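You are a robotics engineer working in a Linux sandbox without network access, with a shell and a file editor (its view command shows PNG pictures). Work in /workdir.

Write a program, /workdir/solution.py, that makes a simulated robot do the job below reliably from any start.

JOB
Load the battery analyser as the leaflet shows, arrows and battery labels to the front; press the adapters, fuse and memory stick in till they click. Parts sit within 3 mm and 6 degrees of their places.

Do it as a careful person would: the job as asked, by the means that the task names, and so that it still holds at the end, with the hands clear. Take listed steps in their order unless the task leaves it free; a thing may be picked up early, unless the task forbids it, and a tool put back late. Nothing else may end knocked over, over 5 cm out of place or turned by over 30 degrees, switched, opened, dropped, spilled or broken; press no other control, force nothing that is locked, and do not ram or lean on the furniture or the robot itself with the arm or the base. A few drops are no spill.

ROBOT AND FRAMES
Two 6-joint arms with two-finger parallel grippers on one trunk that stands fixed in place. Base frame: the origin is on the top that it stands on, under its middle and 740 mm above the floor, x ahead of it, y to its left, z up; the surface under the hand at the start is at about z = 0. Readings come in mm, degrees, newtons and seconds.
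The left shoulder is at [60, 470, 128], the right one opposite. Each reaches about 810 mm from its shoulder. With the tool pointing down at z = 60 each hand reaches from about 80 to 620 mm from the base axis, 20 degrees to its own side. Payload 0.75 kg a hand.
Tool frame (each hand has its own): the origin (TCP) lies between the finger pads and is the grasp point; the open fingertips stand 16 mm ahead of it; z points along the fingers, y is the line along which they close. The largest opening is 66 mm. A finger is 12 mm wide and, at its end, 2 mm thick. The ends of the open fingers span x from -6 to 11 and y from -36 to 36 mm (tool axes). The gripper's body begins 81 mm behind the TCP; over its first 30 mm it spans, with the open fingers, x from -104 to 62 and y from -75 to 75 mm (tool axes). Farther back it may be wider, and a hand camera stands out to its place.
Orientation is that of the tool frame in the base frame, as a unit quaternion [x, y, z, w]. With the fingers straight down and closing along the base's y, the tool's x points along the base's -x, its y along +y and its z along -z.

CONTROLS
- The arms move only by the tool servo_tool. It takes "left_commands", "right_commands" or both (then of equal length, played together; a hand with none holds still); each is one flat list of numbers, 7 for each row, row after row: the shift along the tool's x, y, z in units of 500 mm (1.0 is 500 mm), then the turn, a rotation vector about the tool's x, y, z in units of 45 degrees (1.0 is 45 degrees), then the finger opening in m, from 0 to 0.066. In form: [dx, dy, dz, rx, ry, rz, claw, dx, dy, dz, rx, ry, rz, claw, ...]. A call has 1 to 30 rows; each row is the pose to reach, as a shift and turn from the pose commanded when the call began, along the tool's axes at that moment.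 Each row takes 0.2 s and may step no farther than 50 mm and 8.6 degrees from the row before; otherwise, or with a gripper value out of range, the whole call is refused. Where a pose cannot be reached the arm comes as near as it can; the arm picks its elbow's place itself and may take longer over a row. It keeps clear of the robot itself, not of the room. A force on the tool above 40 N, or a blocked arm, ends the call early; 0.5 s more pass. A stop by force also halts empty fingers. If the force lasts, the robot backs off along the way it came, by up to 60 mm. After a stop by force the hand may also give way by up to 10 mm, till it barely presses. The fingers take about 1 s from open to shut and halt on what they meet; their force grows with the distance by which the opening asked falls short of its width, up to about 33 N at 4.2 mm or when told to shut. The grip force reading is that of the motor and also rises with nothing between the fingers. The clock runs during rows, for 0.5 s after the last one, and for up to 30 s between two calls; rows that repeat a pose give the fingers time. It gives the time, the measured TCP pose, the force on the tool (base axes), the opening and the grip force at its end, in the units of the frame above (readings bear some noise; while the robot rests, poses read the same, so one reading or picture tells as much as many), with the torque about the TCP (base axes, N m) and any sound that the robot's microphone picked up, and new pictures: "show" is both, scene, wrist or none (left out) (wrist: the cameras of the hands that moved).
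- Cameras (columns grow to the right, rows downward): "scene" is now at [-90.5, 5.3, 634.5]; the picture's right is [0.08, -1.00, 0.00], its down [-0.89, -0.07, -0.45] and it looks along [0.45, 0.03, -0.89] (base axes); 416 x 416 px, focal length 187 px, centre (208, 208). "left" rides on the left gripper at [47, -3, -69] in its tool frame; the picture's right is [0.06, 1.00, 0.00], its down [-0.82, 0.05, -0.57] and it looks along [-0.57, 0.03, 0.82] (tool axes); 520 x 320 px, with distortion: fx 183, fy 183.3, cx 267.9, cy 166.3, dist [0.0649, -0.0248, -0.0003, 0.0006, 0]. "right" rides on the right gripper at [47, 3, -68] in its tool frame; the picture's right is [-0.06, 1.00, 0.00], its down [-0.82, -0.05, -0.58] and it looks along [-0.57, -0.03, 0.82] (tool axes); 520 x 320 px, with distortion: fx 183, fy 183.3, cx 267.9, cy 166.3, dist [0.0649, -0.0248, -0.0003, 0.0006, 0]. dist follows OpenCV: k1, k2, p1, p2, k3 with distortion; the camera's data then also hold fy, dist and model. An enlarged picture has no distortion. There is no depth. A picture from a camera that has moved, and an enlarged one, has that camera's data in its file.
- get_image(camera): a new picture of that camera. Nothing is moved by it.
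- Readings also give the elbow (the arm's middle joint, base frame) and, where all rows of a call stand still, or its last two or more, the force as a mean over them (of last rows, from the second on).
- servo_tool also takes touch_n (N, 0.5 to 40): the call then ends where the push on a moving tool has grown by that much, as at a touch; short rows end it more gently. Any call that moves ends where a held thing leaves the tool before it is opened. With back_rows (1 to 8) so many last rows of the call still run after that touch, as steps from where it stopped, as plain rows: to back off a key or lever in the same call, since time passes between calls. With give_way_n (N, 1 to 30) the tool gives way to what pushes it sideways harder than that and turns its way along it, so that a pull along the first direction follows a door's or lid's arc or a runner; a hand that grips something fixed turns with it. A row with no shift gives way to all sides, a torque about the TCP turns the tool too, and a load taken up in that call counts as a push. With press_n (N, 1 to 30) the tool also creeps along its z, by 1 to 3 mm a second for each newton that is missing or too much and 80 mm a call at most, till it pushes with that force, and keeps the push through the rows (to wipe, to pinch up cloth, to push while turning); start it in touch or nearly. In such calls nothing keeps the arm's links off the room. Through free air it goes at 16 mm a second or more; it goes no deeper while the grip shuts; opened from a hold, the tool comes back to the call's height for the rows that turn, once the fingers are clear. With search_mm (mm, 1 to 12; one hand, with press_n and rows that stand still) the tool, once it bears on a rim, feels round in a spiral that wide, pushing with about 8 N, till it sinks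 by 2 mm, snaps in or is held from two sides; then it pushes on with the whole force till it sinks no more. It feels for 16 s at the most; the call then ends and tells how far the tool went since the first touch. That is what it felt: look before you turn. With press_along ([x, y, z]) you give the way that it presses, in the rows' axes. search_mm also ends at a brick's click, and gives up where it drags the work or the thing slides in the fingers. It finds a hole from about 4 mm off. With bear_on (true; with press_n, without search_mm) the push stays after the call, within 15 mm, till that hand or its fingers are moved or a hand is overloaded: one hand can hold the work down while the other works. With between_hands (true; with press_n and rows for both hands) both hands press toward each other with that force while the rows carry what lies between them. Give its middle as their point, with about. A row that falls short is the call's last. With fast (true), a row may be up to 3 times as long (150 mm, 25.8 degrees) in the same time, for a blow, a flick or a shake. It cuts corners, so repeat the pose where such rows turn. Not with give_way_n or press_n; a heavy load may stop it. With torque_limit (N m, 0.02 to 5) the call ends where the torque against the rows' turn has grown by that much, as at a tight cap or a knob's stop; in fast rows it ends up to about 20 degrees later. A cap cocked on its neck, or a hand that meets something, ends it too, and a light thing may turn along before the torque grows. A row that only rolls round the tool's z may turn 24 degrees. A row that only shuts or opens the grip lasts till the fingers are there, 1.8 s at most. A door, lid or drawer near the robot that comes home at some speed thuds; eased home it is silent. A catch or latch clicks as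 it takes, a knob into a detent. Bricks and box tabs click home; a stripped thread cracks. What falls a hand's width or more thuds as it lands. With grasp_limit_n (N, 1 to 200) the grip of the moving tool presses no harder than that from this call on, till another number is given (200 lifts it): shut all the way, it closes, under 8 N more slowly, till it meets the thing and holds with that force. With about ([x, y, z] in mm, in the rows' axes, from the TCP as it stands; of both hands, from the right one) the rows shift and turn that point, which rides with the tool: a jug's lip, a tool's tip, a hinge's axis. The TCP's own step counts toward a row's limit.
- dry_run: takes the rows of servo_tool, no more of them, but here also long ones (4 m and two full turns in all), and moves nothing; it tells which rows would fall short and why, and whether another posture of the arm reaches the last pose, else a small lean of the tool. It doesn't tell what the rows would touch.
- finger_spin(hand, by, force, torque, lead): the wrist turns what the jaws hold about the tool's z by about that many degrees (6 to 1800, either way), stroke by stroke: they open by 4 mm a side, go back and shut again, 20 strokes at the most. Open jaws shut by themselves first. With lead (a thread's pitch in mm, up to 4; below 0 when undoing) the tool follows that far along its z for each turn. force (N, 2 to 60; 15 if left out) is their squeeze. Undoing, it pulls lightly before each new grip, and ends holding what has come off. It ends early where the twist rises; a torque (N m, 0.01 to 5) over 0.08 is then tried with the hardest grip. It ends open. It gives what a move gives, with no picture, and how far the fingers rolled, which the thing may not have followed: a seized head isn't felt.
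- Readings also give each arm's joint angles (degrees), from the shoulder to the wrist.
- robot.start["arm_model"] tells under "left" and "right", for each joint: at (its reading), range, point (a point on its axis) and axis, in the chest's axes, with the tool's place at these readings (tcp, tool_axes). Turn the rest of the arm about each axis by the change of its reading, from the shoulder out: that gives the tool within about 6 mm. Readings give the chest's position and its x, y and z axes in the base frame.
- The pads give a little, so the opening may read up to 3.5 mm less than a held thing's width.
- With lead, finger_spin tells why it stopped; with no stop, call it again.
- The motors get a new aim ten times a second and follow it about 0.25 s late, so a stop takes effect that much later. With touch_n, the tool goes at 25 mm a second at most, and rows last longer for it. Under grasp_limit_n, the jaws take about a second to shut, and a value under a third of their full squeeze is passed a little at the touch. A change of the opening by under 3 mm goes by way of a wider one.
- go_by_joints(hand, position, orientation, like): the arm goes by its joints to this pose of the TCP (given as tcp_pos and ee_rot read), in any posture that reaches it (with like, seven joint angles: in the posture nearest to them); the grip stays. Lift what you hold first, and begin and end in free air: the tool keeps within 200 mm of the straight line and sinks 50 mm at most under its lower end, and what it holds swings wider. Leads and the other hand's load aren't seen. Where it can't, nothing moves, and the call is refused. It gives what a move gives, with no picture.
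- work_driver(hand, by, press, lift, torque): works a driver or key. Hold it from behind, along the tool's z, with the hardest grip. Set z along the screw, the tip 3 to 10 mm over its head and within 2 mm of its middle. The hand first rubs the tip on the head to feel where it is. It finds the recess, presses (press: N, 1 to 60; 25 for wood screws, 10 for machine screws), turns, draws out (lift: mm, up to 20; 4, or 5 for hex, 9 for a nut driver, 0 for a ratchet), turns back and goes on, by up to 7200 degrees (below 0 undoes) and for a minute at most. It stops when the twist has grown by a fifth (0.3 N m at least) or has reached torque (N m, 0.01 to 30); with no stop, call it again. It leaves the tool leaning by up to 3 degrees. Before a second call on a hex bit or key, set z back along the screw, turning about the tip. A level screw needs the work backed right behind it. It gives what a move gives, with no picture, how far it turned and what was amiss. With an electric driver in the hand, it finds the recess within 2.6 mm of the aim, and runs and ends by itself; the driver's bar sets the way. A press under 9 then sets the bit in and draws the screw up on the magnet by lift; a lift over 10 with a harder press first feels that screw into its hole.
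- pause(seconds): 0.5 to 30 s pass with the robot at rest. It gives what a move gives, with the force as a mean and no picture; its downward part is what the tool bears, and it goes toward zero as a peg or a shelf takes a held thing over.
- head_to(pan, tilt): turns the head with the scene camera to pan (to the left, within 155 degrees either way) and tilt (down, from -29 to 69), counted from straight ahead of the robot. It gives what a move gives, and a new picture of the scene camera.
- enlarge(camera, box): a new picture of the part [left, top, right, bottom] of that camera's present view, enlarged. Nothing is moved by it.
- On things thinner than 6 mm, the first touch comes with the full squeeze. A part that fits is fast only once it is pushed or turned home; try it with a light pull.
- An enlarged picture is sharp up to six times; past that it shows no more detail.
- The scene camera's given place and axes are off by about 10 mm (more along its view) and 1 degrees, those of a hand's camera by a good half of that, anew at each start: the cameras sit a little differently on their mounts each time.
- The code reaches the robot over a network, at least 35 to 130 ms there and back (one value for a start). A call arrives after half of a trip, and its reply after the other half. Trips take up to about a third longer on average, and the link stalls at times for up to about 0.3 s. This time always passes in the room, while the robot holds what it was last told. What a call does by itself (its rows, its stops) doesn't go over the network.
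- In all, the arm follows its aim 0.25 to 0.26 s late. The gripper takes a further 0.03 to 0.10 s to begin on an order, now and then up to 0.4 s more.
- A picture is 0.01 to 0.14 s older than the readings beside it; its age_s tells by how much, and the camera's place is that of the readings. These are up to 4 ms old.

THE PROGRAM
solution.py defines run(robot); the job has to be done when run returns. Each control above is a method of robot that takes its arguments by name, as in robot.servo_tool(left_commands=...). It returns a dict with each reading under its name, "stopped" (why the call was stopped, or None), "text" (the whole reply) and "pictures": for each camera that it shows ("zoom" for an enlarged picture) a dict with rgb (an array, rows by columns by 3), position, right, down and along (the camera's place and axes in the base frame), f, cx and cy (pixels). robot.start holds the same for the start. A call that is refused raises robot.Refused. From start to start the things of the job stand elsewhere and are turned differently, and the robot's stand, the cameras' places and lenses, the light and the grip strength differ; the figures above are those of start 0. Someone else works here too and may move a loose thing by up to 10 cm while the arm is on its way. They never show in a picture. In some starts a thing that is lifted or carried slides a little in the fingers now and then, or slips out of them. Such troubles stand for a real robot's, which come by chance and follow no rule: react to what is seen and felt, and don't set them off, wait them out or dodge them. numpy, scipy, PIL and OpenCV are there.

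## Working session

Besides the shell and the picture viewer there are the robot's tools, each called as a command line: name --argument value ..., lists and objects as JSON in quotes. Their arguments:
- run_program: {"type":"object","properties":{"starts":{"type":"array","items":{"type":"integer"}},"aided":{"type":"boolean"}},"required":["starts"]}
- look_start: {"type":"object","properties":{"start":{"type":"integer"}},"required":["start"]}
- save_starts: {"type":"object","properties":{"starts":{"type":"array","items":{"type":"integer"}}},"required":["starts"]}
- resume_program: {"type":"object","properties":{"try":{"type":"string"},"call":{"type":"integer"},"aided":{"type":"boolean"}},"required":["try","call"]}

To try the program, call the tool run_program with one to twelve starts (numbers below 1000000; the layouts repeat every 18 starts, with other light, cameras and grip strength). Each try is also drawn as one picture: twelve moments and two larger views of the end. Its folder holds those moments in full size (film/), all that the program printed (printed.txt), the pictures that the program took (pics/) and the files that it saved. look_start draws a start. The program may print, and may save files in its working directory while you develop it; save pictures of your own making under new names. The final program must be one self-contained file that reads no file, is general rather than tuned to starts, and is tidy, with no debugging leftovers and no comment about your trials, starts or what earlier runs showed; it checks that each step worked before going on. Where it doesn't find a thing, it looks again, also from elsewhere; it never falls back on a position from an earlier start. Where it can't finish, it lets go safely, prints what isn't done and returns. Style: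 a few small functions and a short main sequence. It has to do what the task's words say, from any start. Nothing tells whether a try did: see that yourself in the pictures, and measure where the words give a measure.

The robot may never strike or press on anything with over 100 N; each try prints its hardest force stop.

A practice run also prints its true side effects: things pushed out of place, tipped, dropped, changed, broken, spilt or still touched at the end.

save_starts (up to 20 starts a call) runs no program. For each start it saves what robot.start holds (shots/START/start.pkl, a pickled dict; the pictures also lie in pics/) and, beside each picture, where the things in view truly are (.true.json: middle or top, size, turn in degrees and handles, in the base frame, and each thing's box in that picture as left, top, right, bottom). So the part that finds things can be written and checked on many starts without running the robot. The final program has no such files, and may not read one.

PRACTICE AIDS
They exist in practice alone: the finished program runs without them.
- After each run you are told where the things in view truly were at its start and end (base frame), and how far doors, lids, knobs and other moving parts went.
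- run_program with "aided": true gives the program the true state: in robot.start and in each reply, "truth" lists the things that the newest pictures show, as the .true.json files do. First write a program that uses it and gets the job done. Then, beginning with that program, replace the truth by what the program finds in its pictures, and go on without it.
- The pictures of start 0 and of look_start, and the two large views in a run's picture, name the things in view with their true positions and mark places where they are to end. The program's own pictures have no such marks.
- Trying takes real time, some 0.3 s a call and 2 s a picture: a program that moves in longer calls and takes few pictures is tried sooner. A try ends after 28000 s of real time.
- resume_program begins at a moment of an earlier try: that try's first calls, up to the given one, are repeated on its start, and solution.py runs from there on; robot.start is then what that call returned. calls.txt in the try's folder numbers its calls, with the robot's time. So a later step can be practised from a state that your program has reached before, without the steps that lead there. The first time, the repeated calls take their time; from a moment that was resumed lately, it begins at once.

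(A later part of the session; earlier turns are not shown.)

```bash
cd /workdir && cat src/d_kinematics.py src/e_arm.py src/f_bench.py
```

```text
# ---------------------------------------------------------------- the arms' build

SHOULDERS = {"left": np.array([60.0, 470.0, 128.0]), "right": np.array([60.0, -470.0, 128.0])}
UPPER_ARM, FOREARM, HAND = np.array([59.6, 0.0, 300.0]), 300.0, 199.7
JOINT_RANGE = np.array([(-120, 120), (-100, 66), (26, 170), (-120, 120), (20, 122), (-170, 170)]).T
FRICTION = np.array([0.13, 0.17, 0.13, 0.16, 0.18, 0.2])      # by how much an unloaded joint stays behind its aim
FRICTION_GAIN = np.array([0, 0.10, 0.09, 0, 0.08, 0])         # how that grows with 100 mm of lever
SAG = np.array([0, 0.24, 0.11, 0, 0.09, 0])                   # how a joint gives for 100 mm of lever
RUN_UP = np.array([0.5, 1.5, 1.0, 0.6, 0.8, 0.6])             # a move that surely takes up the friction
OPEN = 66.0
PINCH = pose((3.5, 0, 12))     # where the fingers press, in the tool frame
DOWN = turn(Y, 180)


def forward(joints):
    """The tool's pose, seen from the shoulder."""
    q = np.moveaxis(joints, -1, 0)
    return (turn(Z, q[0]) @ turn(Y, q[1]) @ pose(UPPER_ARM) @ turn(Y, q[2] - 90) @ pose(FOREARM * X)
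            @ turn(X, q[3]) @ turn(Y, q[4]) @ turn(X, q[5]) @ turn(Y, 90) @ pose(HAND * Z))


def backward(T):
    """The joint angles for a tool pose; beyond reach they fall outside JOINT_RANGE."""
    def angle(a, b, opposite):
        return np.degrees(np.arccos(np.clip((a * a + b * b - opposite ** 2) / (2 * a * b), -1, 1)))

    def bearing(y, x):
        return np.degrees(np.arctan2(y, x))

    x, y, z = np.moveaxis(apply(T, -HAND * Z), -1, 0)
    upper, reach, kink = norm(UPPER_ARM), np.sqrt(x * x + y * y + z * z), bearing(UPPER_ARM[0], UPPER_ARM[2])
    waist = bearing(y, x)
    shoulder = bearing(np.hypot(x, y), z) - angle(upper, reach, FOREARM) - kink
    elbow = 180 - angle(upper, FOREARM, reach) + kink
    M = turn(Y, 90 - shoulder - elbow) @ turn(Z, -waist) @ T @ turn(Y, -90)
    return np.stack([waist, shoulder, elbow, bearing(M[..., 1, 0], -M[..., 2, 0]),
                     bearing(np.hypot(M[..., 1, 0], M[..., 2, 0]), M[..., 0, 0]),
                     bearing(M[..., 0, 1], M[..., 0, 2])], -1)


def aim_for(joints, sense):
    """The tool pose to command so that the soft joints, turning in this sense, come to rest at these angles."""
    upper, lower = np.radians(joints[..., 1]), np.radians(joints[..., 1] + joints[..., 2] - 90)
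    elbow = UPPER_ARM[0] * np.cos(upper) + UPPER_ARM[2] * np.sin(upper)
    wrist = elbow + FOREARM * np.cos(lower)
    weight = norm(apply(forward(joints), -110 * Z)[..., :2], axis=-1)
    levers = np.stack([weight - joint for joint in (0, 0, elbow, 0, wrist, 0)], -1) / 100
    return forward(joints - SAG * levers + sense * (FRICTION + FRICTION_GAIN * np.abs(levers)))


def joint_room(joints):
    """How far the tightest joint is from the end of its range."""
    return np.minimum(joints - JOINT_RANGE[0], JOINT_RANGE[1] - joints).min(-1)


FINGER = join(wedge(-19.5, (-13.8, 16, 3.5, 17.6), 16, (-1, 9, 0, 1.55), DARK, gap=5.0),
              wedge(-45, (-30, 26, 5, 27), -19.5, (-15, 17, 2.8, 18.4)),
              wedge(-73, (-24, 20, 4, 28), -45, (-30, 26, 4, 28)))
PALM = join(box(-2, 0, 44, 150, -97, -73), box(-13, 0, 50, 44, -200, -73, gap=12.0),
            box(-86, 0, 48, 48, -137, -96), box(41, 0, 42, 18, -86, -68))
# the head's pole and the arms' feet, in the base frame
STAND = join(wedge(0, rectangle(0, 0, 56, 50), 550, rectangle(-185, 0, 56, 50)), box(0, 0, 100, 100, 0, 14),
             *(box(x, y, depth, width, 0, height) for y in (470, -470) for x, depth, width, height in (
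                 (60, 190, 190, 10), (60, 120, 120, 85), (60, 70, 70, 170), (-70, 135, 105, 65))))


def fingers(opening):
    finger = moved(pose(Y * opening / 2), FINGER)
    return join(finger, moved(np.diag([1.0, -1, 1, 1]), finger))


def gripper_points(opening):
    """Points round the gripper, the farther out the less exactly that piece's place is known."""
    skin = join(fingers(opening), PALM).skin
    return skin[:, :3] + skin[:, 3:] * np.minimum(0.5 + 0.06 * (16 - skin[:, 2:3]), 6)


# ---------------------------------------------------------------- moving an arm

class Arm:
    """One arm, with a model of how its true pose differs from its readings."""

    def __init__(self, robot, side):
        self.robot, self.side = robot, side
        self.guess = np.r_[SHOULDERS[side], np.zeros(6)]
        self.model = self.guess       # the shoulder's place and the joints' offsets
        self.trim = np.zeros(6)       # what the last picture added to these offsets
        self.fixes = []
        self.sense = np.zeros(6)      # the way that each joint last turned
        self.opening = OPEN
        self.grey = GREY
        self.held, self.grip = None, None     # the part in the fingers and its pose in the tool frame
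        self.read(robot.start)
        self.mount = inv(pose(SHOULDERS[side]) @ forward(self.joints)) @ read_camera(robot.start["pictures"][side])

    def read(self, reply):
        spin = Rotation.from_quat(reply[self.side + "_ee_rot"]).as_rotvec(degrees=True)
        self.joints = backward(pose(reply[self.side + "_tcp_pos"] - SHOULDERS[self.side], spin))
        self.width = reply[self.side + "_grip_width"]

    def tool_at(self, joints):
        return pose(self.model[:3]) @ forward(joints + self.model[3:] + self.trim)

    @property
    def tool(self):
        return self.tool_at(self.joints)

    def solve(self, tool):
        return backward(pose(-self.model[:3]) @ tool) - self.model[3:] - self.trim

    def learn(self, tool, info):
        """Takes in a measured pose of the tool."""
        doubt = inv(info + 1e-4 * np.eye(6)) + np.diag([1, 1, 1, 0.2, 0.2, 0.2])
        self.fixes.append((self.joints, tool, np.linalg.cholesky(inv(doubt)).T))
        joints, tools, weights = map(np.array, zip(*self.fixes))

        def misfit(model):
            errors = twist(inv(pose(model[:3]) @ forward(joints + model[3:])) @ tools)
            return np.r_[(weights @ errors[..., None]).ravel(), (model - self.guess) / [12, 12, 2, 1, 1, 1, 4, 4, 4]]

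        self.model = least_squares(misfit, self.model, loss="soft_l1").x
        self.trim = self.trim + self.solve(tool) - self.joints

    def picture(self):
        return View(self.robot.get_image(camera=self.side)["pictures"][self.side], self.tool @ self.mount, self.grey)

    def play(self, path, **options):
        """Sends joint angles as one call's rows, each aimed ahead by what the joints will lag."""
        begun, senses = aim_for(self.joints, self.sense), []
        for step in np.diff([self.joints, *path], axis=0):
            self.sense = np.where(np.abs(step) > 0.015, np.sign(step), self.sense)
            senses.append(self.sense)
        rows = twist(inv(begun) @ aim_for(np.array(path), np.array(senses))) / [500, 500, 500, 45, 45, 45]
        rows = np.c_[rows, np.full(len(rows), self.opening / 1000)]
        try:
            reply = self.robot.servo_tool(**{self.side + "_commands": rows.ravel().tolist()}, **options)
        except self.robot.Refused as refusal:
            raise Setback(f"a move was refused: {refusal}")
        self.read(reply)
        return reply

    def follow(self, path):
        """Goes along joint angles through free air."""
        for first in range(0, len(path), 24):
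            piece = list(path[first:first + 24])
            reply = self.play(piece + piece[-1:])
            if reply["stopped"]:
                raise Setback(f"the {self.side} arm was stopped: {reply['stopped']}")

    def line(self, target, step):
        """The joint angles along a straight way to a tool pose."""
        start = self.tool
        way = twist(inv(start) @ target)
        count = int(max(norm(way[:3]) / step, norm(way[3:]) / 5)) + 1
        shares = np.arange(1, count + 1)[:, None] / count
        path = self.solve(start @ pose(shares * way[:3], shares * way[3:]))
        if joint_room(path).min() < -8:
            raise Setback(f"the {self.side} arm cannot reach")
        return path

    def go(self, target, step=12.0):
        """Goes straight to a tool pose, and once more if the arm stays far behind."""
        for _ in range(2):
            self.follow(self.line(target, step))
            if distance(self.tool, target) < 8:
                break

    def settle(self, target, onward, point=PINCH, within=0.6):
        """Lines up a point of the tool for a move onward: each joint comes from the side that this move needs."""
        if distance(self.tool, target) > 6:
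            self.go(target, step=6.0)
        goal = self.solve(target)
        turning = self.solve(pose(10 * onward) @ target) - goal
        run_up = np.where(turning + 0.05 * self.sense < 0, RUN_UP, -RUN_UP)
        scatter = 0
        for _ in range(6):
            self.follow([goal + scatter + share * run_up for share in (1, 1, 0.5, 0)])
            error = ((self.tool - target) @ point)[:3, 3]
            if norm(np.cross(error, onward)) < within and abs(error @ onward) < 4 * within:
                break
            scatter = np.clip((self.joints - goal) / 2, -0.12, 0.12)

    def press(self, force, seconds, **options):
        """Pushes straight down with so many newtons; says whether something clicked."""
        rows = [self.joints] * int(5 * seconds)
        reply = self.play(rows, press_n=force, press_along=(-self.tool[2, :3]).tolist(), **options)
        return any(sound in str(reply.get("heard")) for sound in ("snap", "click"))

    def set_fingers(self, opening):
        self.opening = opening
        self.play([self.joints] * 3)

    def grips(self):
        """Whether the fingers are still shut on the part."""
        width = np.abs(self.grip[1, :3]).round() @ self.held.size
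        return self.opening == 0 and max(width - 5, 1.5) < self.width < width + 2.5


def distance(a, b, lever=30.0):
    """How far two poses are apart, with their angle counted at a lever."""
    error = twist(inv(a) @ b)
    return np.hypot(norm(error[..., :3], axis=-1), lever * np.radians(norm(error[..., 3:], axis=-1)))


# ---------------------------------------------------------------- the bench and its cameras

class Bench:
    """The robot's arms and head, and where everything is believed to be."""

    def __init__(self, robot):
        self.robot = robot
        self.parts = leaflet_steps()
        self.arms = [Arm(robot, side) for side in SHOULDERS]
        self.furniture = box(300, 0, 600, 800, 0, 150).solids     # a bound on all, till the analyser is found
        self.scene = None         # the pose of the scene camera
        self.first_view = None    # the table as it was before anything was moved
        self.dice = np.random.default_rng(0)

    def holder_of(self, part):
        return next((arm for arm in self.arms if arm.held is part), None)

    def things(self, but=None):
        """The solids of the parts that stand somewhere."""
        return np.concatenate([NOTHING] + [part.shape.solids @ inv(part.pose) for part in self.parts
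                                           if part.pose is not None and part is not but])

    def obstacles(self, but=None):
        return np.concatenate([ANALYSER.solids, GROUND, self.furniture, self.things(but)])

    def screens(self, but=None):
        """All that may hide something from a camera, save the analyser."""
        solids = [self.things(but)]
        for arm in self.arms:
            solids.append(np.concatenate([fingers(arm.width).solids, PALM.solids[:3]]) @ inv(arm.tool))
            if arm.held not in (None, but):
                solids.append(arm.held.shape.solids @ inv(arm.tool @ arm.grip))
        return np.concatenate(solids)

    def zoom(self, view, camera, points, tile):
        """A view's part that shows the points, pieced together from enlarged tiles of that size."""
        pixels, tile = np.clip(view.project(np.reshape(points, (-1, 3))), 0, view.size - 1), np.array(tile)
        size = np.minimum(np.ptp(pixels, axis=0) // tile + 1, view.size // tile).astype(int) * tile
        corner = np.clip((pixels.min(0) + pixels.max(0) - size) / 2, 0, view.size - size).astype(int)
        lefts, tops = (range(corner[i], corner[i] + size[i], tile[i]) for i in (0, 1))
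        rows = [[self.enlarged(view, camera, u, v, *tile.tolist()) for u in lefts] for v in tops]
        whole = np.vstack([np.hstack([picture["rgb"] for picture in row]) for row in rows])
        return View({**rows[0][0], "rgb": whole}, view.camera, view.grey)

    def enlarged(self, view, camera, u, v, width, height):
        """An enlarged picture, brought to the brightness of the view."""
        picture = self.robot.enlarge(camera=camera, box=[u, v, u + width, v + height])["pictures"]["zoom"]
        gain = view.image[v:v + height, u:u + width].mean() / max(picture["rgb"].mean(), 1)
        return {**picture, "rgb": picture["rgb"] * gain}

    def look_down(self, points, tile):
        """The scene camera's enlarged view of the points."""
        view = View(self.robot.get_image(camera="scene")["pictures"]["scene"], self.scene)
        view.balance(np.concatenate([ANALYSER.solids, self.screens()]))
        return self.zoom(view, "scene", points, (tile, tile))

    def look(self, arm):
        """A picture of a hand's camera; where it shows the analyser, the arm's model is set right by it."""
        view, tool, screens = arm.picture(), arm.tool, self.screens()
        known = len(arm.fixes) >= 3
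        sigma = np.array([4, 4, 4, 1.5, 1.5, 1.5] if known else [25, 25, 25, 6, 6, 6])
        swings = np.pad(grid(*[span(3 if known else 12, 0.75)] * 2), ((0, 0), (3, 1)))
        found = search([view], ANALYSER, pose(), view.camera, sigma, screens, swings, 2.0)
        if found.quality > 0.5:
            found = fit([view], ANALYSER, found.pose, tool, sigma, screens, reaches=(2,))
            view.camera = inv(found.pose) @ view.camera
            arm.learn(inv(found.pose) @ tool, found.info - np.diag(1 / sigma ** 2))
        view.balance(np.concatenate([ANALYSER.solids, self.screens()]))
        arm.grey = view.grey
        return view


def find_analyser(bench, pan):
    """Places the scene camera, and roughly the arms, in the world frame; says whether that worked."""
    picture = bench.robot.head_to(pan=pan, tilt=55)["pictures"]["scene"]
    view, middle = View(picture, read_camera(picture)), pose((300, 0, 0))
    sigma = np.array([150, 150, 15, 1.5, 1.5, 4])
    shifts = np.pad(grid(span(170, 5), span(150, 5)), ((0, 0), (0, 4)))
    wide = bench.zoom(view, "scene", middle[:3, 3], (200, 200))
    found = search([wide], ANALYSER, middle, middle, sigma, NOTHING, shifts, 2.0)
    views = [bench.zoom(view, "scene", apply(found.pose, (0, y, 40)), (100, 100)) for y in (40, -220)]
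    found = fit(views, ANALYSER, found.pose, found.pose, sigma, NOTHING)
    if found.quality < 0.5:
        return False
    base = -found.pose[:3, 3] * [1, 1, 0]
    bench.scene = view.camera = inv(found.pose) @ view.camera
    for arm in bench.arms:
        arm.model = arm.guess = arm.guess + np.r_[base, np.zeros(6)]
    stand = pose((160, 0, 0))
    shifts = np.pad(grid(span(60, 4), span(80, 4)), ((0, 0), (0, 4)))
    leaflet = search([view], LEAFLET, stand, stand, [40, 50, 0.1, 0.1, 0.1, 5], ANALYSER.solids, shifts, 1.2)
    bench.furniture = join(moved(leaflet.pose, LEAFLET), moved(pose(base), STAND), WALLS).solids
    return True


def find_camera_mount(bench, arm):
    """Measures where a hand's camera sits, from the fingers in its picture; says whether that worked."""
    view = arm.picture()
    view.camera = arm.mount
    views = [view, bench.zoom(view, arm.side, -12 * Z, (247, 152))]
    shape, sigma = fingers(arm.width), np.array([8, 8, 8, 0.6, 0.6, 0.6])
    shifts = np.pad(grid(span(15, 1.5), span(15, 1.5), span(12, 3)), ((0, 0), (0, 3)))
    found = search([view], shape, pose(), PINCH, sigma, NOTHING, shifts, 2.0)
    found = fit(views, shape, pose(), PINCH, sigma, NOTHING, twist(inv(PINCH) @ found.pose @ PINCH))
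    if found.quality > 0.4:
        arm.mount = inv(found.pose) @ arm.mount
    return found.quality > 0.4


def calibrate(bench, arm):
    """Looks at the analyser from a few poses, to learn how the arm is off."""
    side = np.sign(SHOULDERS[arm.side][1])
    for y, z, lean, roll in ((170, 210, 0, 0), (110, 180, 15, 70), (170, 180, 10, -70), (100, 200, 30, -90)):
        tool = pose((-40, side * y, z)) @ turn(X, -side * lean) @ turn(Z, side * roll) @ DOWN
        if joint_room(arm.solve(tool)) > 0:
            travel(bench, arm, tool)
            bench.look(arm)
    if len(arm.fixes) < 2:
        raise Setback(f"the {arm.side} camera does not make out the analyser")
    park(bench, arm)


def get_ready(bench):
    """Clears the view, finds the analyser and measures the arms against it."""
    for arm in bench.arms:
        park(bench, arm)
        if not any(find_camera_mount(bench, arm) for _ in range(3)):
            raise Setback(f"the {arm.side} fingers are not made out")
    if not any(find_analyser(bench, pan) for pan in (0, 10, -10)):
        raise Setback("the analyser is not found")
    for arm in bench.arms:
        calibrate(bench, arm)
```

```bash
cd /workdir && cat src/g_locate.py src/h_plan.py src/i_handling.py
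```

```text
# ---------------------------------------------------------------- finding the parts

FACES = [pose(), turn(X, 180), turn(X, 90), turn(X, -90), turn(Y, 90), turn(Y, -90)]
SHIFTS = np.pad(grid(span(0.5, 0.1), span(0.5, 0.1)), ((0, 0), (0, 4)))      # in parts of a part's size
TILTS = grid(span(3, 3), span(3, 3), [0], span(12, 6), span(12, 6), [0])
LOOSE = np.array([20, 20, 3, 6, 6, 10])      # the doubt in the rough pose of a loose part
STANDING = np.array([3, 3, 1.5, 3, 3, 4])    # the doubt in the pose of a part that was seen before
SEATED = np.array([1.2, 1.2, 1, 1.5, 1.5, 1.5])
SEEN, SURE = 0.42, 0.68                    # the qualities from which a part counts as made out, and beyond doubt


def resting_poses(part, view, spot, solids):
    """The poses in which the part would rest on a level surface with its middle in line with this spot."""
    ray, levels, poses = spot - view.eye, np.arange(ADAPTER_TOP, -1, -2), []
    for face in FACES:
        height = np.abs(face[2, :3]) @ part.size / 2
        middles = view.eye + np.outer((levels + height - view.eye[2]) / ray[2], ray)
        under, over = (clearance(middles[:, None] + (gap - height) * Z, solids) for gap in (-0.7, 1.3))
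        for middle in middles[(under < 0) & (over > 0) | (levels == 0) & ~((under < 0) & (over > 0)).any()]:
            poses += list(pose(middle) @ turn(Z, np.arange(0, 360, 15)) @ face @ inv(part.middle))
    return poses


def striking_spots(view, part, before, screens):
    """Where on the table the part's colour stands out most, from a view taken before or from its surroundings."""
    now, coarse = view.colours(TABLE), TABLE[1::3, 1::3]
    shown = np.float32(view.shows(coarse.reshape(-1, 3), screens)).reshape(coarse.shape[:2])
    shown = cv2.resize(cv2.erode(shown, np.ones((2, 2))), now.shape[1::-1])
    if before:
        change = np.abs(now - before.colours(TABLE)).max(-1)
    else:
        change = np.abs(now - np.median(now[shown >= shown.max()], axis=0)).max(-1)
        on_board = (np.abs(TABLE[..., :2]) < [128, 378]).all(-1)
        change = np.where(on_board, np.minimum(change, np.abs(now - 1).max(-1)), change)
    cues = np.clip(change / 0.2 - 0.5, 0, 1), likeness(now, part.colour, 0.7, 0.45) ** 2
    scores = np.prod([cv2.GaussianBlur(cue * shown, (0, 0), np.median(part.size) / 9) for cue in cues], 0)
    peaks = (scores == cv2.dilate(scores, np.ones((11, 11)))) & (scores > 0.015)
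    return TABLE[peaks][np.argsort(-scores[peaks])][:6]


def sighting_of(bench, part, views):
    return Sighting(part, views, np.concatenate([ANALYSER.solids, bench.furniture[:1], bench.screens(but=part)]))


def turned_over(part, T):
    return T @ part.middle @ turn(np.eye(3), 180) @ inv(part.middle)


def identify(bench, sighting, spot):
    """The best fit of a part near a spot, whichever way it lies."""
    part, view, solids = sighting.part, sighting.views[0], bench.obstacles(but=sighting.part)
    found = sighting.best(resting_poses(part, view, spot, solids), LOOSE, SHIFTS * np.median(part.size))
    found = max(found, sighting.best([found.pose], LOOSE, TILTS), key=evidence)
    found = max(found, *(sighting.refine(T, LOOSE) for T in turned_over(part, found.pose)), key=evidence)
    slides = np.outer(span(15, 0.5), unit((found.pose @ part.middle)[:3, 3] - view.eye))
    gaps = clearance(apply(found.pose, part.shape.skin[::3, :3]) + slides[:, None], solids)
    return sighting.refine(pose(slides[(np.abs(gaps) + 0.1 * norm(slides, axis=1)).argmin()]) @ found.pose, STANDING)


def recognise(bench, part, view, before=None):
    """Looks for a part anywhere in a view, and sets its pose if it is there."""
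    screens = np.concatenate([bench.furniture, bench.screens(but=part), NOTHING if before else ANALYSER.solids])
    sighting, fits = sighting_of(bench, part, [view]), []
    for spot in striking_spots(view, part, before, screens):
        fits.append(identify(bench, sighting, spot))
        if fits[-1].quality > SURE:
            break
    fits = [found for found in fits if found.quality > SEEN]
    if fits:
        part.pose, part.loose = max(fits, key=evidence).pose, True


def survey(bench):
    """Takes the arms out of the way, checks each part where it should be, and looks for those that are not."""
    for arm in bench.arms:
        park(bench, arm)
    view = bench.look_down(TABLE[::20, ::20], 104)
    for part in bench.parts:
        expected = part.pose if part.pose is not None else part.holder and part.holder.pose
        if expected is not None:
            found = sighting_of(bench, part, [view]).refine(expected, STANDING)
            there = found.quality > SEEN and distance(found.pose, expected) < 5
            part.pose, part.done = (expected, part.done) if there else (None, False)
    for before, part in itertools.product({bench.first_view: 0, None: 0}, bench.parts):
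        if part.pose is None and not bench.holder_of(part):
            recognise(bench, part, view, before)
    bench.first_view = bench.first_view or view


def sweep(bench, part):
    """Looks for a part with the hands' cameras, where the scene camera cannot see."""
    for arm in bench.arms:
        side = np.sign(SHOULDERS[arm.side][1])
        for x, y in ((40, 110), (90, 330), (-150, 130), (-90, 480), (-330, 200)):
            tool = pose((x, side * y, 170)) @ turn(X, -side * 25 * (y < 120)) @ turn(Z, -side * 90) @ DOWN
            if part.pose is None and joint_room(arm.solve(tool)) > 0:
                travel(bench, arm, tool)
                recognise(bench, part, bench.look(arm))
        park(bench, arm)


def locate(bench, part):
    survey(bench)
    if part.pose is None:
        sweep(bench, part)
    if part.pose is None:
        raise Setback("it is not found")


# ---------------------------------------------------------------- planning

BACK_OFF = pose(-45 * Z)      # from a grasp to where the hand waits, in the tool frame
LIFT = pose(35 * Z)
Move = namedtuple("Move", "arm grasp width seat")


def travel(bench, arm, tool):
    """Goes to a tool pose by the joints, in the lowest arc that keeps well clear of everything."""
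    start, joints, obstacles = arm.joints, arm.solve(tool), bench.obstacles()
    points = np.vstack([gripper_points(opening)[::3] for opening in (arm.width, max(arm.width, arm.opening))])
    if arm.held:
        points = np.vstack([points, apply(arm.grip, arm.held.shape.skin[::7, :3])])
    shares, best = np.linspace(0, 1, 61)[:, None], None
    for arc in (0, 3, 6, 10, 15, 22, 30):
        dense = start + (joints - start) * (3 - 2 * shares) * shares ** 2
        dense[:, 1] -= arc * np.sin(np.pi * shares[:, 0]) ** 0.8
        tools = arm.tool_at(dense)
        way = np.r_[0, np.cumsum(distance(tools[:-1], tools[1:], 240))]
        marks = np.linspace(0, way[-1], int(way[-1] / 24) + 2)
        path = np.stack([np.interp(marks, way, angles) for angles in dense.T], 1)
        gaps = np.array([clearance(apply(T, points), obstacles) for T in arm.tool_at(path)])
        wanted = np.minimum(30, np.minimum(gaps[0] + 0.2 * marks, gaps[-1] + 0.2 * (way[-1] - marks)))
        lack = (wanted - gaps).max()
        if best is None or lack < best[0]:
            best = lack, gaps[1:].min() - min(gaps[0], 0), path
        if lack < 3:
            break
    if best[1] < -3.5:
        raise Setback(f"the {arm.side} arm finds no free way")
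    arm.follow(best[2][1:])
    if way[-1] > 100:
        arm.trim = np.zeros(6)


def park(bench, arm):
    tool = pose(arm.guess[:3] + [270, -np.sign(SHOULDERS[arm.side][1]) * 50, 150]) @ DOWN
    if distance(arm.tool, tool) > 25:
        travel(bench, arm, tool)


def grasps(part):
    """Tool poses in the part's frame, and the widths that they close on."""
    wide, lean, flip = grid((0, 1), span(180, 5)[1:], (0, 180)).T
    height = np.where(np.abs(lean) <= 135, part.size[2] - min(10, 0.29 * part.size[2] + 1.5), part.size[2] / 2 + 4)
    off_table = wide * max(0, 7.5 - part.size[0] / 2) * np.clip(2 * np.sin(np.radians(lean)), -1, 1)
    leaning = pose(np.outer(height, Z) + np.outer(off_table, X), np.where(wide[:, None], Y, X) * lean[:, None])
    return leaning @ turn(Z, flip + 90 * (1 - wide)) @ DOWN @ inv(PINCH), part.size[wide.astype(int)]


def jaw_gap(width):
    return min(width + 14, OPEN)


def reach_costs(arm, tools):
    """How awkward it is to take or leave a part with the tool at these poses."""
    costs = np.full(len(tools), np.inf)
    lean = np.degrees(np.arccos(np.clip(-tools[:, 2, 2], -1, 1)))
    fair = lean < 62
    if fair.any():
        room = joint_room(arm.solve(np.stack([tools[fair], tools[fair] @ BACK_OFF, LIFT @ tools[fair]]))).min(0)
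        costs[fair] = np.where(room > 0, (lean[fair] / 30) ** 2 + 3 * np.exp(-np.abs(room) / 8), np.inf)
    return costs


def room_for(tool, points, obstacles):
    """The clearance of the open gripper at a grasp and on its ways there and back."""
    ways = [tool @ pose(-back * Z) for back in (0, 15, 30, 45)] + [pose(up * Z) @ tool for up in (15, 35)]
    return min(clearance(apply(T, points), obstacles) for T in ways)


def spare_seats(bench, part):
    """Where a part may be set down to be taken anew: in its holder, or on free and level spots."""
    spots = TABLE[5::10, 5:155:10].reshape(-1, 3).copy()
    outside = (np.abs(spots[:, :2]) - [120, 370]).max(1)
    spots[outside > 0, 2] = 0
    room = clearance(spots[:, None] + 20 * Z, np.concatenate([ANALYSER.solids, bench.furniture, bench.things(part)]))
    scores = np.where((room > 55) & (np.abs(outside) > 42), np.minimum(room, 100) - 0.2 * norm(spots, axis=1), -np.inf)
    seats = [part.holder._replace(pose=part.holder.pose @ turn(Z, yaw)) for yaw in (0, 180) if part.holder]
    for spot, face in itertools.product(spots[best_apart(scores, spots, 150, 6)], FACES):
        height = np.abs(face[2, :3]) @ part.size
        if height < 4 * part.size.min():
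            poses = pose(spot + Z * height / 2) @ turn(Z, np.arange(0, 360, 30)) @ face @ inv(part.middle)
            seats += [Seat(T) for T in poses]
    return seats


def first_move(bench, part, seats, tolls):
    """The cost and the first move of the cheapest way from where the part is, by the seats, to one without toll."""
    (tools, widths), carrier = grasps(part), bench.holder_of(part)
    if carrier:
        tools, widths = np.concatenate([inv(carrier.grip)[None], tools]), np.r_[carrier.width + 1, widths]
    flaws = 0.5 * (widths > part.size[0] + 5) + 0.3 * part.setbacks * bench.dice.random(len(tools))
    points = {width: gripper_points(jaw_gap(width)) for width in set(widths)}
    obstacles = bench.obstacles(but=part)
    places = [pose() if carrier else part.pose] + [each.pose for each in seats]
    costs = np.array([np.concatenate([reach_costs(arm, T @ tools) + flaws for arm in bench.arms]) for T in places])
    tolls, checked = np.r_[np.inf, tolls], set()
    if carrier:
        in_hand = bench.arms.index(carrier) * len(tools)
        costs[0], costs[0, in_hand], checked = np.inf, 0, {(0, in_hand)}
    while True:
        rest = [np.where(tolls == 0, 0, np.inf)]
        for _ in range(3):
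            onward = (costs + rest[-1][:, None]).min(0)
            rest.append(np.minimum(rest[-1], (costs + onward).min(1) + tolls))
        total, here, steps = (costs[0] + costs + rest[-1][:, None]).min(), 0, []
        if np.isinf(total):
            return total, None
        while not steps or tolls[here] > 0:
            there, choice = np.unravel_index((costs[here] + costs + rest.pop()[:, None]).argmin(), costs.shape)
            steps += [(here, choice), (there, choice)]
            here = there
        if checked.issuperset(steps):
            there, (side, g) = steps[1][0], divmod(steps[1][1], len(tools))
            return total, Move(bench.arms[side], tools[g], widths[g], seats[there - 1])
        for place, choice in set(steps) - checked:
            g = choice % len(tools)
            gap = room_for(places[place] @ tools[g], points[widths[g]], obstacles) + 2 * (bool(carrier) and g == 0)
            for same in (g, g + len(tools)):
                costs[place, same] += np.inf if gap < -3.5 else 0.5 * np.exp(-gap / 2) + 2 * max(-gap, 0)
                checked.add((place, same))


def goals_of(part):
    return [part.goal._replace(pose=part.goal.pose @ turn(Z, yaw)) for yaw in (0, 180)[:1 + part.reversible]]


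def plan(bench, part):
    """The next move: straight to the part's place if that is easy, else perhaps by way of a spare seat."""
    goals = goals_of(part)
    cost, move = first_move(bench, part, goals, [0] * len(goals))
    if cost > 7:
        spare = spare_seats(bench, part)
        tolls = [0] * len(goals) + [2.5 if each.depth else 3.5 for each in spare]
        cost, move = first_move(bench, part, goals + spare, tolls)
    if move is None:
        raise Setback("no grasp leads to its place")
    return move


# ---------------------------------------------------------------- picking and placing

NUDGES = np.insert(grid(span(10, 2), span(10, 2), span(6, 6), span(6, 6)), [3, 3], 0, axis=1)
SLIDES = np.insert(grid(span(9, 1.5), span(12, 1.5), span(20, 4)), [1, 2, 3], 0, axis=1)
IN_HAND = np.array([2, 0.7, 2, 2, 4, 1.5])      # the doubt in how a part sits in the fingers, in the tool's axes


def close_look(bench, arm, point):
    """The view of a hand's camera, enlarged round a point."""
    return bench.zoom(bench.look(arm), arm.side, point, (260, 160))


def look_at(bench, arm, part, first):
    """Refines a standing part's pose with the hand's camera; at first sight it may prove to lie another way."""
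    middle = (part.pose @ part.middle)[:3, 3]
    sighting = sighting_of(bench, part, [close_look(bench, arm, middle)])
    found = sighting.refine(part.pose, STANDING if part.loose else SEATED)
    if part.loose and first:
        found = unless(found, sighting.best([part.pose], STANDING * 2, NUDGES), 1.0)
        found = unless(found, max((sighting.refine(T, STANDING) for T in turned_over(part, found.pose)), key=evidence), 1.2)
        if found.quality < SURE:
            found = unless(found, identify(bench, sighting, middle), 1.3)
    elif found.quality < SURE:
        found = unless(found, sighting.best([part.pose], STANDING, NUDGES / 3), 1.4)
    if found.quality < SEEN:
        raise Setback("it is not where it was seen")
    part.pose = found.pose


def pick(bench, part, move):
    """Takes the part and lifts it, unless it proves to lie so differently that it needs a new plan."""
    arm, planned = move.arm, part.pose
    arm.opening = jaw_gap(move.width)
    travel(bench, arm, planned @ move.grasp @ BACK_OFF)
    look_at(bench, arm, part, first=True)
    if distance(planned, part.pose) > 5:
        return
    arm.settle(part.pose @ move.grasp @ pose(-22 * Z), arm.tool[:3, 2], within=2.0)
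    look_at(bench, arm, part, first=False)
    arm.settle(part.pose @ move.grasp @ pose(-17 * Z), arm.tool[:3, 2], within=1.0)
    arm.go(part.pose @ move.grasp, step=4.0)
    arm.set_fingers(0.0)
    arm.held, arm.grip, part.pose = part, inv(move.grasp), None
    if not arm.grips():
        raise Setback("the fingers did not close on it")
    arm.go(LIFT @ arm.tool, step=6.0)


def look_in_hand(bench, arm, first):
    """Measures how the part sits in the fingers; at first sight it may prove to be turned over."""
    part = arm.held
    middle = (arm.tool @ arm.grip @ part.middle)[:3, 3]
    sighting = sighting_of(bench, part, [close_look(bench, arm, middle), bench.look_down(middle, 70)])
    held, pivot = arm.tool @ arm.grip, arm.tool @ PINCH
    found = unless(sighting.refine(held, IN_HAND, pivot), sighting.best([held], IN_HAND * 2, SLIDES, pivot), 1.2)
    if found.quality < SEEN:
        found = unless(found, sighting.best([held], IN_HAND * 4, SLIDES * 2, pivot), 1.3)
    if first and part.loose:
        turned = (sighting.refine(T, IN_HAND, pivot) for T in turned_over(part, found.pose))
        found = unless(found, max(turned, key=evidence), 1.3)
    if not arm.grips():
        raise Setback("it has slipped out")
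    if found.quality > SEEN:
        arm.grip = inv(arm.tool) @ found.pose


def line_up(bench, arm, seat):
    """Brings the part just over its seat; says whether it still sits in the fingers as planned."""
    planned, over = arm.grip, pose(Z * (seat.depth + 4)) @ seat.pose
    travel(bench, arm, pose(18 * Z) @ over @ inv(arm.grip))
    arm.settle(pose(14 * Z) @ over @ inv(arm.grip), -Z, arm.grip, within=3.0)
    look_in_hand(bench, arm, first=True)
    for _ in range(5):
        if distance(planned, arm.grip) > 6:
            return False
        arm.settle(over @ inv(arm.grip), -Z, arm.grip)
        look_in_hand(bench, arm, first=False)
        error = twist(inv(over) @ arm.tool @ arm.grip)
        if not seat.depth or norm(error[:2]) < 0.8 and norm(error[3:]) < 2:
            break
    return True


def sink(arm, seat):
    """Lowers the part into its seat and, if it latches, presses it home."""
    def short():
        return (arm.tool @ arm.grip)[2, 3] - seat.pose[2, 3]

    if not seat.depth:
        return arm.go(seat.pose @ inv(arm.grip), step=1.5)
    clicked = arm.press(5, 2.4)
    if short() > seat.depth - seat.lead:
        clicked |= arm.press(9, 2, search_mm=3)
    if short() > seat.depth - seat.lead:
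        raise Setback("it does not go in")
    for force in (20, 30) if seat.clicks else (9,):
        if not clicked and (seat.clicks or short() > 2):
            clicked = arm.press(force, 2)
    if not (clicked if seat.clicks else short() < 4):
        raise Setback("it does not go home")
    arm.press(1, 1)


def place(bench, part, move):
    """Puts the part in its seat, lets go and sees whether it stands there."""
    arm, seat = move.arm, move.seat
    if not line_up(bench, arm, seat):
        return
    sink(arm, seat)
    arm.set_fingers(jaw_gap(move.width))
    part.pose, arm.held = seat.pose, None
    arm.go(arm.tool @ BACK_OFF, step=8.0)
    look_at(bench, arm, part, first=not seat.depth)
    part.done = any(distance(part.pose, goal.pose, 20) < 3.5 for goal in goals_of(part))
    if part.done:
        part.pose = seat.pose


def recover(bench, part):
    """After a setback: draws the hands back from whatever they are near, and gives the part up as lost if it is."""
    for arm in bench.arms:
        if arm.held and not arm.grips():
            arm.held = None
            arm.set_fingers(min(arm.width + 12, OPEN))
        if clearance(apply(arm.tool, gripper_points(arm.width)), bench.obstacles()) < 70:
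            arm.play(arm.line(LIFT @ arm.tool, 5.0))
    part.pose = None


# ---------------------------------------------------------------- the job

def load(bench, part):
    """Works at one part till it is in its place."""
    for _ in range(40):
        try:
            carrier = bench.holder_of(part)
            if not carrier and part.pose is None:
                locate(bench, part)
            move = plan(bench, part)
            for arm in bench.arms:
                if arm is not move.arm:
                    park(bench, arm)
            (place if carrier else pick)(bench, part, move)
        except Setback as setback:
            print(f"{part.name}: {setback}")
            part.setbacks += 1
            recover(bench, part)
        if part.done:
            return
        if part.setbacks > 10:
            break
    raise Setback(f"the {part.name} is given up")


def let_go(bench):
    """Sets down whatever is still held."""
    for arm in bench.arms:
        if arm.held:
            spare = spare_seats(bench, arm.held)
            move = first_move(bench, arm.held, spare, np.zeros(len(spare)))[1]
            if move:
                place(bench, arm.held, move)
        park(bench, arm)


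def run(robot):
    bench = Bench(robot)
    try:
        get_ready(bench)
        survey(bench)
        while not all(part.done for part in bench.parts):
            for part in bench.parts:
                if not part.done:
                    load(bench, part)
            survey(bench)
    except Setback as setback:
        print(setback)
        let_go(bench)
    undone = [part.name for part in bench.parts if not part.done]
    print("not done: " + ", ".join(undone) if undone else "the analyser is loaded")
```

```bash
cd /workdir && cat dev/dbg.py dev/t17.py dev/v.py dev/show.py dev/t6.py dev/t7.py dev/p.sh dev/t13.py dev/run_exp3.py; ls runs; du -sh runs; df -h . | tail -1
```

```text
# ================= debugging wrappers (never part of the final program)
import pickle, time, traceback
np.set_printoptions(precision=1, suppress=True, linewidth=200)
LOG, FITS, QUAL, PLAYS, NOTES = [], [], [], [], []
class Spy:
    def __init__(s, robot): s.r = robot; s.start = robot.start; s.Refused = robot.Refused; s.n = 0; s.truth = {}; s.last = None; s.t = 0; s.note(robot.start)
    def note(s, reply):
        s.fresh = {t['name']: t for t in reply.get('truth') or []}; s.truth.update(s.fresh); s.t = reply.get('time_s', s.t)
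    def __getattr__(s, name):
        def call(**kw):
            s.n += 1
            try: reply = getattr(s.r, name)(**kw)
            except s.r.Refused as e:
                print('REFUSED', s.n, name, e); raise
            s.note(reply); s.last = reply
            LOG.append((name, kw, {k: v for k, v in reply.items() if k != 'pictures'}))
            if name == 'servo_tool':
                side = 'left' if 'left_commands' in kw else 'right'
                extra = [l for l in reply['text'].split('\n') if not l.startswith(('time_s', 'left', 'right', 'chest', 'head', 'truth', 'stops so far', 'stopped'))]
                opts = {k: v for k, v in kw.items() if 'commands' not in k and k != 'press_along'}
                if opts or extra or reply['stopped']:
                    print(f'   #{s.n}', side, opts, 'F', reply[side + '_force'], 'w', reply[side + '_grip_width'], (reply['stopped'] or '')[28:100], extra)
            return reply
        return call
def true_pose(spy, name):
    t = spy.truth[name]; a = spy.truth['battery analyser']['centre']
    return pose(np.array(t['centre']) - [a[0], a[1], 0], Z * (t['yaw'] + 90))
def tell(part, T):
    if T is None: return 'None'
    s = f'{twist(T @ part.middle)}'
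    if part.name in SPY.truth and 'battery analyser' in SPY.truth: s += f" true {twist(true_pose(SPY, part.name))[[0, 1, 2, 5]]} tilt {SPY.truth[part.name]['tilt']}"
    return s
_search = search
def search(views, shape, T, pivot, sigma, others, twists, blur):
    f = _search(views, shape, T, pivot, sigma, others, twists, blur); QUAL.append(f'a{f.quality:.2f}'); return f
_best = Sighting.best
def best(self, guesses, sigma, twists, pivot=None):
    f = _best(self, guesses, sigma, twists, pivot); QUAL.append(f'{f.quality:.2f}/{f.extent:.0f}')
    FITS.append(dict(n=SPY.n, part=self.part.name, views=[keep_view(v) for v in self.views], guesses=np.array(guesses), sigma=sigma, twists=twists, pivot=pivot, others=self.others, pose=f.pose, quality=f.quality, extent=f.extent,
                     truth=(true_pose(SPY, self.part.name), SPY.truth[self.part.name]['tilt']) if self.part.name in SPY.truth else None))
    return f
Sighting.best = best
VIEWS = []
def keep_view(v):
    if not hasattr(v, 'index'):
        v.index = len(VIEWS); VIEWS.append(dict(jpg=cv2.imencode('.jpg', v.raw.clip(0, 255).astype('uint8'), [cv2.IMWRITE_JPEG_QUALITY, 95])[1], **{k: getattr(v, k) for k in ('camera', 'grey', 'size', 'focal', 'centre', 'lens')}))
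    return v.index
_vinit = View.__init__
def _vi(self, picture, *a): _vinit(self, picture, *a); self.raw = picture['rgb']
View.__init__ = _vi
def wrap(name, after):
    inner = globals()[name]
    def outer(*a, **k):
        QUAL.clear(); out = 'raised'
        try: out = inner(*a, **k)
        finally: after(out, *a)
        return out
    globals()[name] = outer
def q(): return ' '.join(QUAL)
wrap('look_at', lambda o, b, arm, part, *r: print(f' #{SPY.n} look_at', q(), tell(part, part.pose)))
wrap('look_in_hand', lambda o, b, arm, *r: print(f' #{SPY.n} in_hand', q(), tell(arm.held, arm.tool @ arm.grip), 'w', arm.width))
def _plan(m, b, part):
    if m == 'raised': return
    here = part.pose if part.pose is not None else m.arm.tool @ m.arm.grip
    print(f'#{SPY.n} t={SPY.t:.0f} PLAN', part.name, m.arm.side, 'w', m.width, 'z', (here @ m.grasp)[:3, 2].round(2).tolist(), '->', twist(m.seat.pose), 'z', (m.seat.pose @ m.grasp)[:3, 2].round(2).tolist(), 'q', m.arm.solve(m.seat.pose @ m.grasp).round())
wrap('plan', _plan)
wrap('calibrate', lambda o, b, arm: print(f'#{SPY.n} calibrate', arm.side, q(), arm.model, twist(arm.mount)))
wrap('find_camera_mount', lambda o, b, arm: print(f'#{SPY.n} mount', q(), o))
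wrap('find_analyser', lambda o, b, pan: print(f'#{SPY.n} analyser', q(), b.arms[0].guess[:3] - SHOULDERS['left']))
def _survey(o, b):
    print(f'#{SPY.n} t={SPY.t:.0f} survey', q())
    for p in b.parts:
        if not p.done: print('     ', p.name, tell(p, p.pose))
wrap('survey', _survey)
_play = Arm.play
def _p(self, path, **o):
    a = (self.side, self.joints.copy(), self.sense.copy(), np.array(path), o); r = _play(self, path, **o); PLAYS.append((SPY.n, *a, self.joints.copy(), r['stopped']))
    if o and self.held: print('      part at', tell(self.held, self.tool @ self.grip))
    return r
Arm.play = _p
_settle = Arm.settle
def _s(self, target, onward, point=PINCH, within=0.6):
    n = SPY.n; _settle(self, target, onward, point, within)
    if within < 0.7: print(f'   settle x{SPY.n - n}', ((self.tool - target) @ point)[:3, 3])
Arm.settle = _s
_binit = Bench.__init__
def _b(self, robot):
    global BENCH; BENCH = self; _binit(self, robot)
Bench.__init__ = _b
SETBACKS = []
def _sb(self, text): SETBACKS.append(f'#{SPY.n} {text}'); Exception.__init__(self, text)
Setback.__init__ = _sb
_run = run
def run(robot):
    global SPY
    SPY = Spy(robot); t0 = time.process_time()
    try: _run(SPY)
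    except Exception: traceback.print_exc(file=__import__('sys').stdout)
    finally:
        pickle.dump(dict(log=LOG, fits=FITS, plays=PLAYS, views=VIEWS), open('data.pkl', 'wb'))
        print('-' * 2000 + f'\nEND calls {SPY.n} t {SPY.t:.0f} cpu {time.process_time() - t0:.0f} setbacks {SETBACKS} not done {[p.name for p in BENCH.parts if not p.done]}')
exec(open('/workdir/dev/show.py').read().split("if __name__")[0])
# replays the first in-hand fit of each look
rows=[]
for run in sys.argv[1:]:
  for path in sorted(glob.glob(f'/workdir/runs/{run}*/data.pkl')):
    d=pickle.load(open(path,'rb')); seen=set()
    for f in d['fits']:
        p=PARTS[f['part']]
        if len(f['views'])<2 or f['n'] in seen or 'adapter' in p.name: continue
        seen.add(f['n']); tr=f['truth'][0][:3,3]; held=f['guesses'][0]
        s=Sighting(p,[view_of(d,i) for i in f['views']],f['others'])
        a=s.refine(held,IN_HAND,f['pivot']); b=s.best([held],IN_HAND*2,SLIDES,f['pivot']); c=unless(a,b,1.2)
        e=lambda T:(T@p.middle)[:3,3]-tr
        rows.append((p.name,*e(held),*e(f['pose']),*e(c.pose),c.quality))
        if norm(e(c.pose))>3.2 or c.quality<.5: print(path[14:-9],f['n'],p.name,'guess',e(held).round(1),'near',e(a.pose).round(1),'%.2f/%d'%(a.quality,a.extent),'far',e(b.pose).round(1),'%.2f/%d'%(b.quality,b.extent))
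for name in PARTS:
    r=np.array([x[1:] for x in rows if x[0]==name])
    if len(r): print(name,len(r),'old sd',r[:,3:6].std(0),'new mean',r[:,6:9].mean(0),'sd',r[:,6:9].std(0),'q',np.percentile(r[:,9],[0,50]))
exec(open('/workdir/dev/show.py').read().split("if __name__")[0])
# v.py run:n[:k] ... ; draws the fit, refined by the present code
ims=[]; cache={}
for a in sys.argv[1:]:
    run,n,*k=a.split(':'); d=cache.setdefault(run,None) or cache.update({run:load_run(run)}) or cache[run]
    f=[f for f in d['fits'] if f['n']==int(n)][int(k[0]) if k else 0]; p=PARTS[f['part']]
    for i in f['views']:
        v=view_of(d,i); s=Sighting(p,[v],f['others']); s.close=view_of(d,f['views'][0]).eye[2]<400
        e=fit([v],p.shape,f['pose'],f['pose'],np.full(6,.01),f['others'],reaches=(2,))
        print(a,p.name,'px/mm %.1f'%v.pixels_per_mm(f['pose'][:3,3]),'edge %.2f ext %.0f'%(e.quality,e.extent),'col',s.colours(f['pose'],pose()[None])[:,0])
    ims+=tile(d,f,half=max(p.size)*.75,px=350)
sheet(ims,'/workdir/view/a.png',4)
exec(open('/workdir/dev/lib.py').read())
# show.py RUN [call numbers...]: the fits of a run
def load_run(run):
    d=pickle.load(open(glob.glob(f'/workdir/runs/{run}*/data.pkl')[0],'rb')); return d
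def view_of(d,i):
    r=d['views'][i]; v=View(dict(rgb=cv2.imdecode(r['jpg'],1),f=1,cx=0,cy=0),r['camera'],r['grey'])
    v.focal,v.centre,v.lens=r['focal'],r['centre'],r['lens']; return v
PARTS={p.name:p for p in leaflet_steps()}
def tile(d,f,T=None,half=55,px=330):
    out=[];p=PARTS[f['part']];T=f['pose'] if T is None else T
    for i in f['views']:
        v=view_of(d,i); c=(T@p.middle)[:3,3]; sc=float(np.clip(px/2/half/v.pixels_per_mm(c),0.5,5))
        im=draw(v,moved(T,p.shape),f['others'],scale=sc)
        im=cv2.resize(crop(im,v,c,half,sc),(px,px))
        cv2.putText(im,f"#{f['n']} {f['quality']:.2f}",(4,16),0,.5,(255,255,0),1); out.append(im)
    return out
def sheet(ims,name,cols=4):
    ims=ims+[np.zeros_like(ims[0])]*(-len(ims)%cols)
    cv2.imwrite(name,np.vstack([np.hstack(ims[i:i+cols]) for i in range(0,len(ims),cols)])[...,::-1])
if __name__=='__main__':
    d=load_run(sys.argv[1]); ns=list(map(int,sys.argv[2:])); ims=[]
    for n in ns:
        fs=[f for f in d['fits'] if f['n']==n]
        for f in fs[:2]: ims+=tile(d,f)
    sheet(ims,'/workdir/view/a.png')
exec(open('/workdir/dev/lib.py').read()); exec(open('/workdir/dev/surv.py').read())
class B(Bench):
    def __init__(s,D):
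        s.parts=leaflet_steps(); s.arms=[]; s.base=D['base']; s.furniture=np.concatenate([D['furniture'][:1],moved(pose(s.base),STAND).solids])
_best=Sighting.best
ims=[]
for run in sys.argv[1:]:
    D=load_survey(run); v=D['view']; b=B(D); v.balance(ANALYSER.solids)
    for p in [b.parts[i] for i in (4,5,6,7,9,0,1,2,3,8)]:
        t=time.time(); Q=[]
        def best(s,*a,**k):
            f=_best(s,*a,**k); Q.append((round(f.quality,2),round(evidence(f)),*s.colours(f.pose,pose()[None])[:,0].round(2))); return f
        Sighting.best=best
        if p.holder and not p.reversible: f=Sighting(p,[v],np.concatenate([ANALYSER.solids,b.things()])).best([p.holder.pose],np.array([2,2,1,2,2,3]),np.zeros((1,6)))
        else:
            recognise(b,p,v); f=None if p.pose is None else _best(sighting_of(b,p,[v]),[p.pose],np.full(6,.01),np.zeros((1,6)))
        if f is None: print(run,p.name,'NONE'); continue
        p.pose=f.pose; T=truth_pose(D,p); e=(f.pose@p.middle-T@p.middle)[:3,3]; tilt=np.degrees(np.arccos(f.pose[2,2])); yaw=np.degrees(np.arctan2(*(inv(T)@f.pose)[1::-1,1]))-90
        yaw=(yaw+180)%360-180; tt=D['truth'][p.name]['tilt']
        bad=norm(e)>8 or abs(tilt-tt)>8 or (abs(yaw)>8 and not(p.reversible and abs(yaw)>172)) or f.quality<.55
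        if bad or p.reversible or 'grey' in p.name: print(run[-7:],p.name,'e',e.round(),'tilt %.0f/%d yaw %.0f'%(tilt,tt,yaw),np.array(Q[::-2][::-1]).tolist(),'%.1fs'%(time.time()-t),'BAD'*int(bad))
        if bad: ims.append(cv2.resize(crop(draw(v,moved(f.pose,p.shape),ANALYSER.solids,3),v,(f.pose@p.middle)[:3,3],45,3),(300,300)))
if ims: mont(ims[:18],'view/a.png',6)
exec(open('/workdir/dev/lib.py').read())
# planner on the true layouts
class R:
    def __init__(s,n): s.start=pickle.load(open(f'shots/{n}/start.pkl','rb'))
def setup(n):
    b=Bench(R(n)); tr={}
    for f in glob.glob(f'shots/{n}/pics/*.true.json'): tr.update({t['name']:t for t in json.load(open(f))['things']})
    a=np.array(tr['battery analyser']['centre'])*[1,1,0]; L=tr['analyser leaflet']
    for arm in b.arms: arm.model=arm.guess=arm.guess+np.r_[-a,np.zeros(6)]
    b.furniture=join(moved(pose(np.array(L['centre'])*[1,1,0]-a,Z*(L['yaw']+90))@pose((-96.5,0,0)),LEAFLET),moved(pose(-a),STAND),WALLS).solids
    for p in b.parts:
        t=tr[p.name]; face=pose()
        if t['tilt']>80: face=turn(Y,90) if t['foot_top_z'][1]-t['foot_top_z'][0]<12 else turn(X,90)
        p.pose=pose(np.array(t['centre'])-a,Z*(t['yaw']+90))@face@inv(p.middle)
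    return b
_fm=first_move
def first_move(*a):
    global COST; COST,m=_fm(*a); return COST,m
def lean(T): return int(round(np.degrees(np.arccos(-T[2,2].clip(-1,1)))))
def solve_part(b,p):
    s=''
    for k in range(4):
        t=time.time()
        try: m=plan(b,p)
        except Setback as e: s+=' FAIL'; break
        goal=any(np.allclose(m.seat.pose,g.pose) for g in goals_of(p))
        s+=f" {m.arm.side[0]}{m.width:.0f}:{lean(p.pose@m.grasp)}>{lean(m.seat.pose@m.grasp)}c{COST:.1f}"+('' if goal else f"[{'holder' if m.seat.depth else (m.seat.pose@p.middle)[:3,3].round()} {time.time()-t:.0f}s]"); p.pose=m.seat.pose
        if goal: break
    p.pose=p.goal.pose; return s
if __name__=='__main__':
  for n in map(int,sys.argv[1:]):
    b=setup(n); print(n,' |'.join(solve_part(b,p) for p in b.parts),flush=True)
#!/bin/bash
# p.sh RUN FROM TO : the printed lines between two call numbers
awk -v a=$2 -v b=$3 '{ if (match($0,/#[0-9]+/)) n=substr($0,RSTART+1,RLENGTH-1)+0; if (n>=a && n<=b) print }' /workdir/runs/$1/printed.txt | grep -v "^      [a-z]* \(battery\|adapter\|fuse\|stick\) \[" | sed 's/  */ /g; s/\[ /[/g' | cut -c1-${4:-150}
exec(open('/workdir/dev/show.py').read().split("if __name__")[0])
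d=load_run(sys.argv[1]); lo,hi=map(int,sys.argv[2:4]); name=sys.argv[4]; side=sys.argv[5] if len(sys.argv)>5 else 'left'
for n,(c,kw,r) in enumerate(d['log'],1):
    if lo<=n<=hi and c=='servo_tool':
        t=[t for t in r.get('truth') or [] if name in t['name']]
        print(n,r.get('time_s'),'w',r[side+'_grip_width'],'ff',r[side+'_finger_force'],'F',r[side+'_force'],'tcp',r[side+'_tcp_pos'],[(x['centre'],x['yaw'],x['tilt']) for x in t])


def run(robot):
    import pickle
    bench = Bench(robot); out = []
    arm = bench.arms[0]; dice = np.random.default_rng(1)
    park(bench, bench.arms[1]); park(bench, arm)
    for bearing in (-20, -60, -100):
        for roll in (0, 45, 90, 135, 180, 225, 270, 315):
            here = pose(SHOULDERS['left'] * [1, 1, 0]) @ turn(Z, bearing) @ pose((260, 0, 160)) @ turn(Z, roll) @ DOWN
            if joint_room(arm.solve(here)) < 0: continue
            bench.furniture = box(3000, 0, 600, 800, 0, 150).solids
            arm.follow(np.linspace(arm.joints, arm.solve(here), 40)[1:])
            begun = aim_for(arm.joints, arm.sense)
            for z in (30, 60):
                targets = np.array([turn(Z, bearing) @ pose((r, 0, z - 128)) @ turn(Z, roll) @ DOWN for r in np.arange(260, 90, -6)])
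                rows = np.c_[twist(inv(begun) @ targets) / [500, 500, 500, 45, 45, 45], np.full(len(targets), 0.054)]
                try: text = robot.dry_run(left_commands=rows.ravel().tolist())['text']
                except robot.Refused as e: text = 'refused ' + str(e)
                out.append((bearing, roll, z, targets, text))
    pickle.dump(out, open('dry.pkl', 'wb'))
    print(out[0][-1]); print(out[5][-1])
002_start1
003_start2
004_start0
004_start1
004_start1000
004_start13
004_start14
004_start16
004_start17
004_start18
004_start3
004_start4
004_start5
004_start8
005_start3
006_start10
006_start5
007_start10
007_start4
008_start10
009_start10
009_start3
010_start10
011_start0
011_start1
011_start2
011_start3
011_start4
011_start5
011_start6
011_start7
011_start8
012_start13
013_start10
014_start10
015_start0
015_start13
015_start17
015_start2
015_start5
015_start8
016_start10
1.1G	runs
/dev/vda        252G  2.4G   79G   3% /
```

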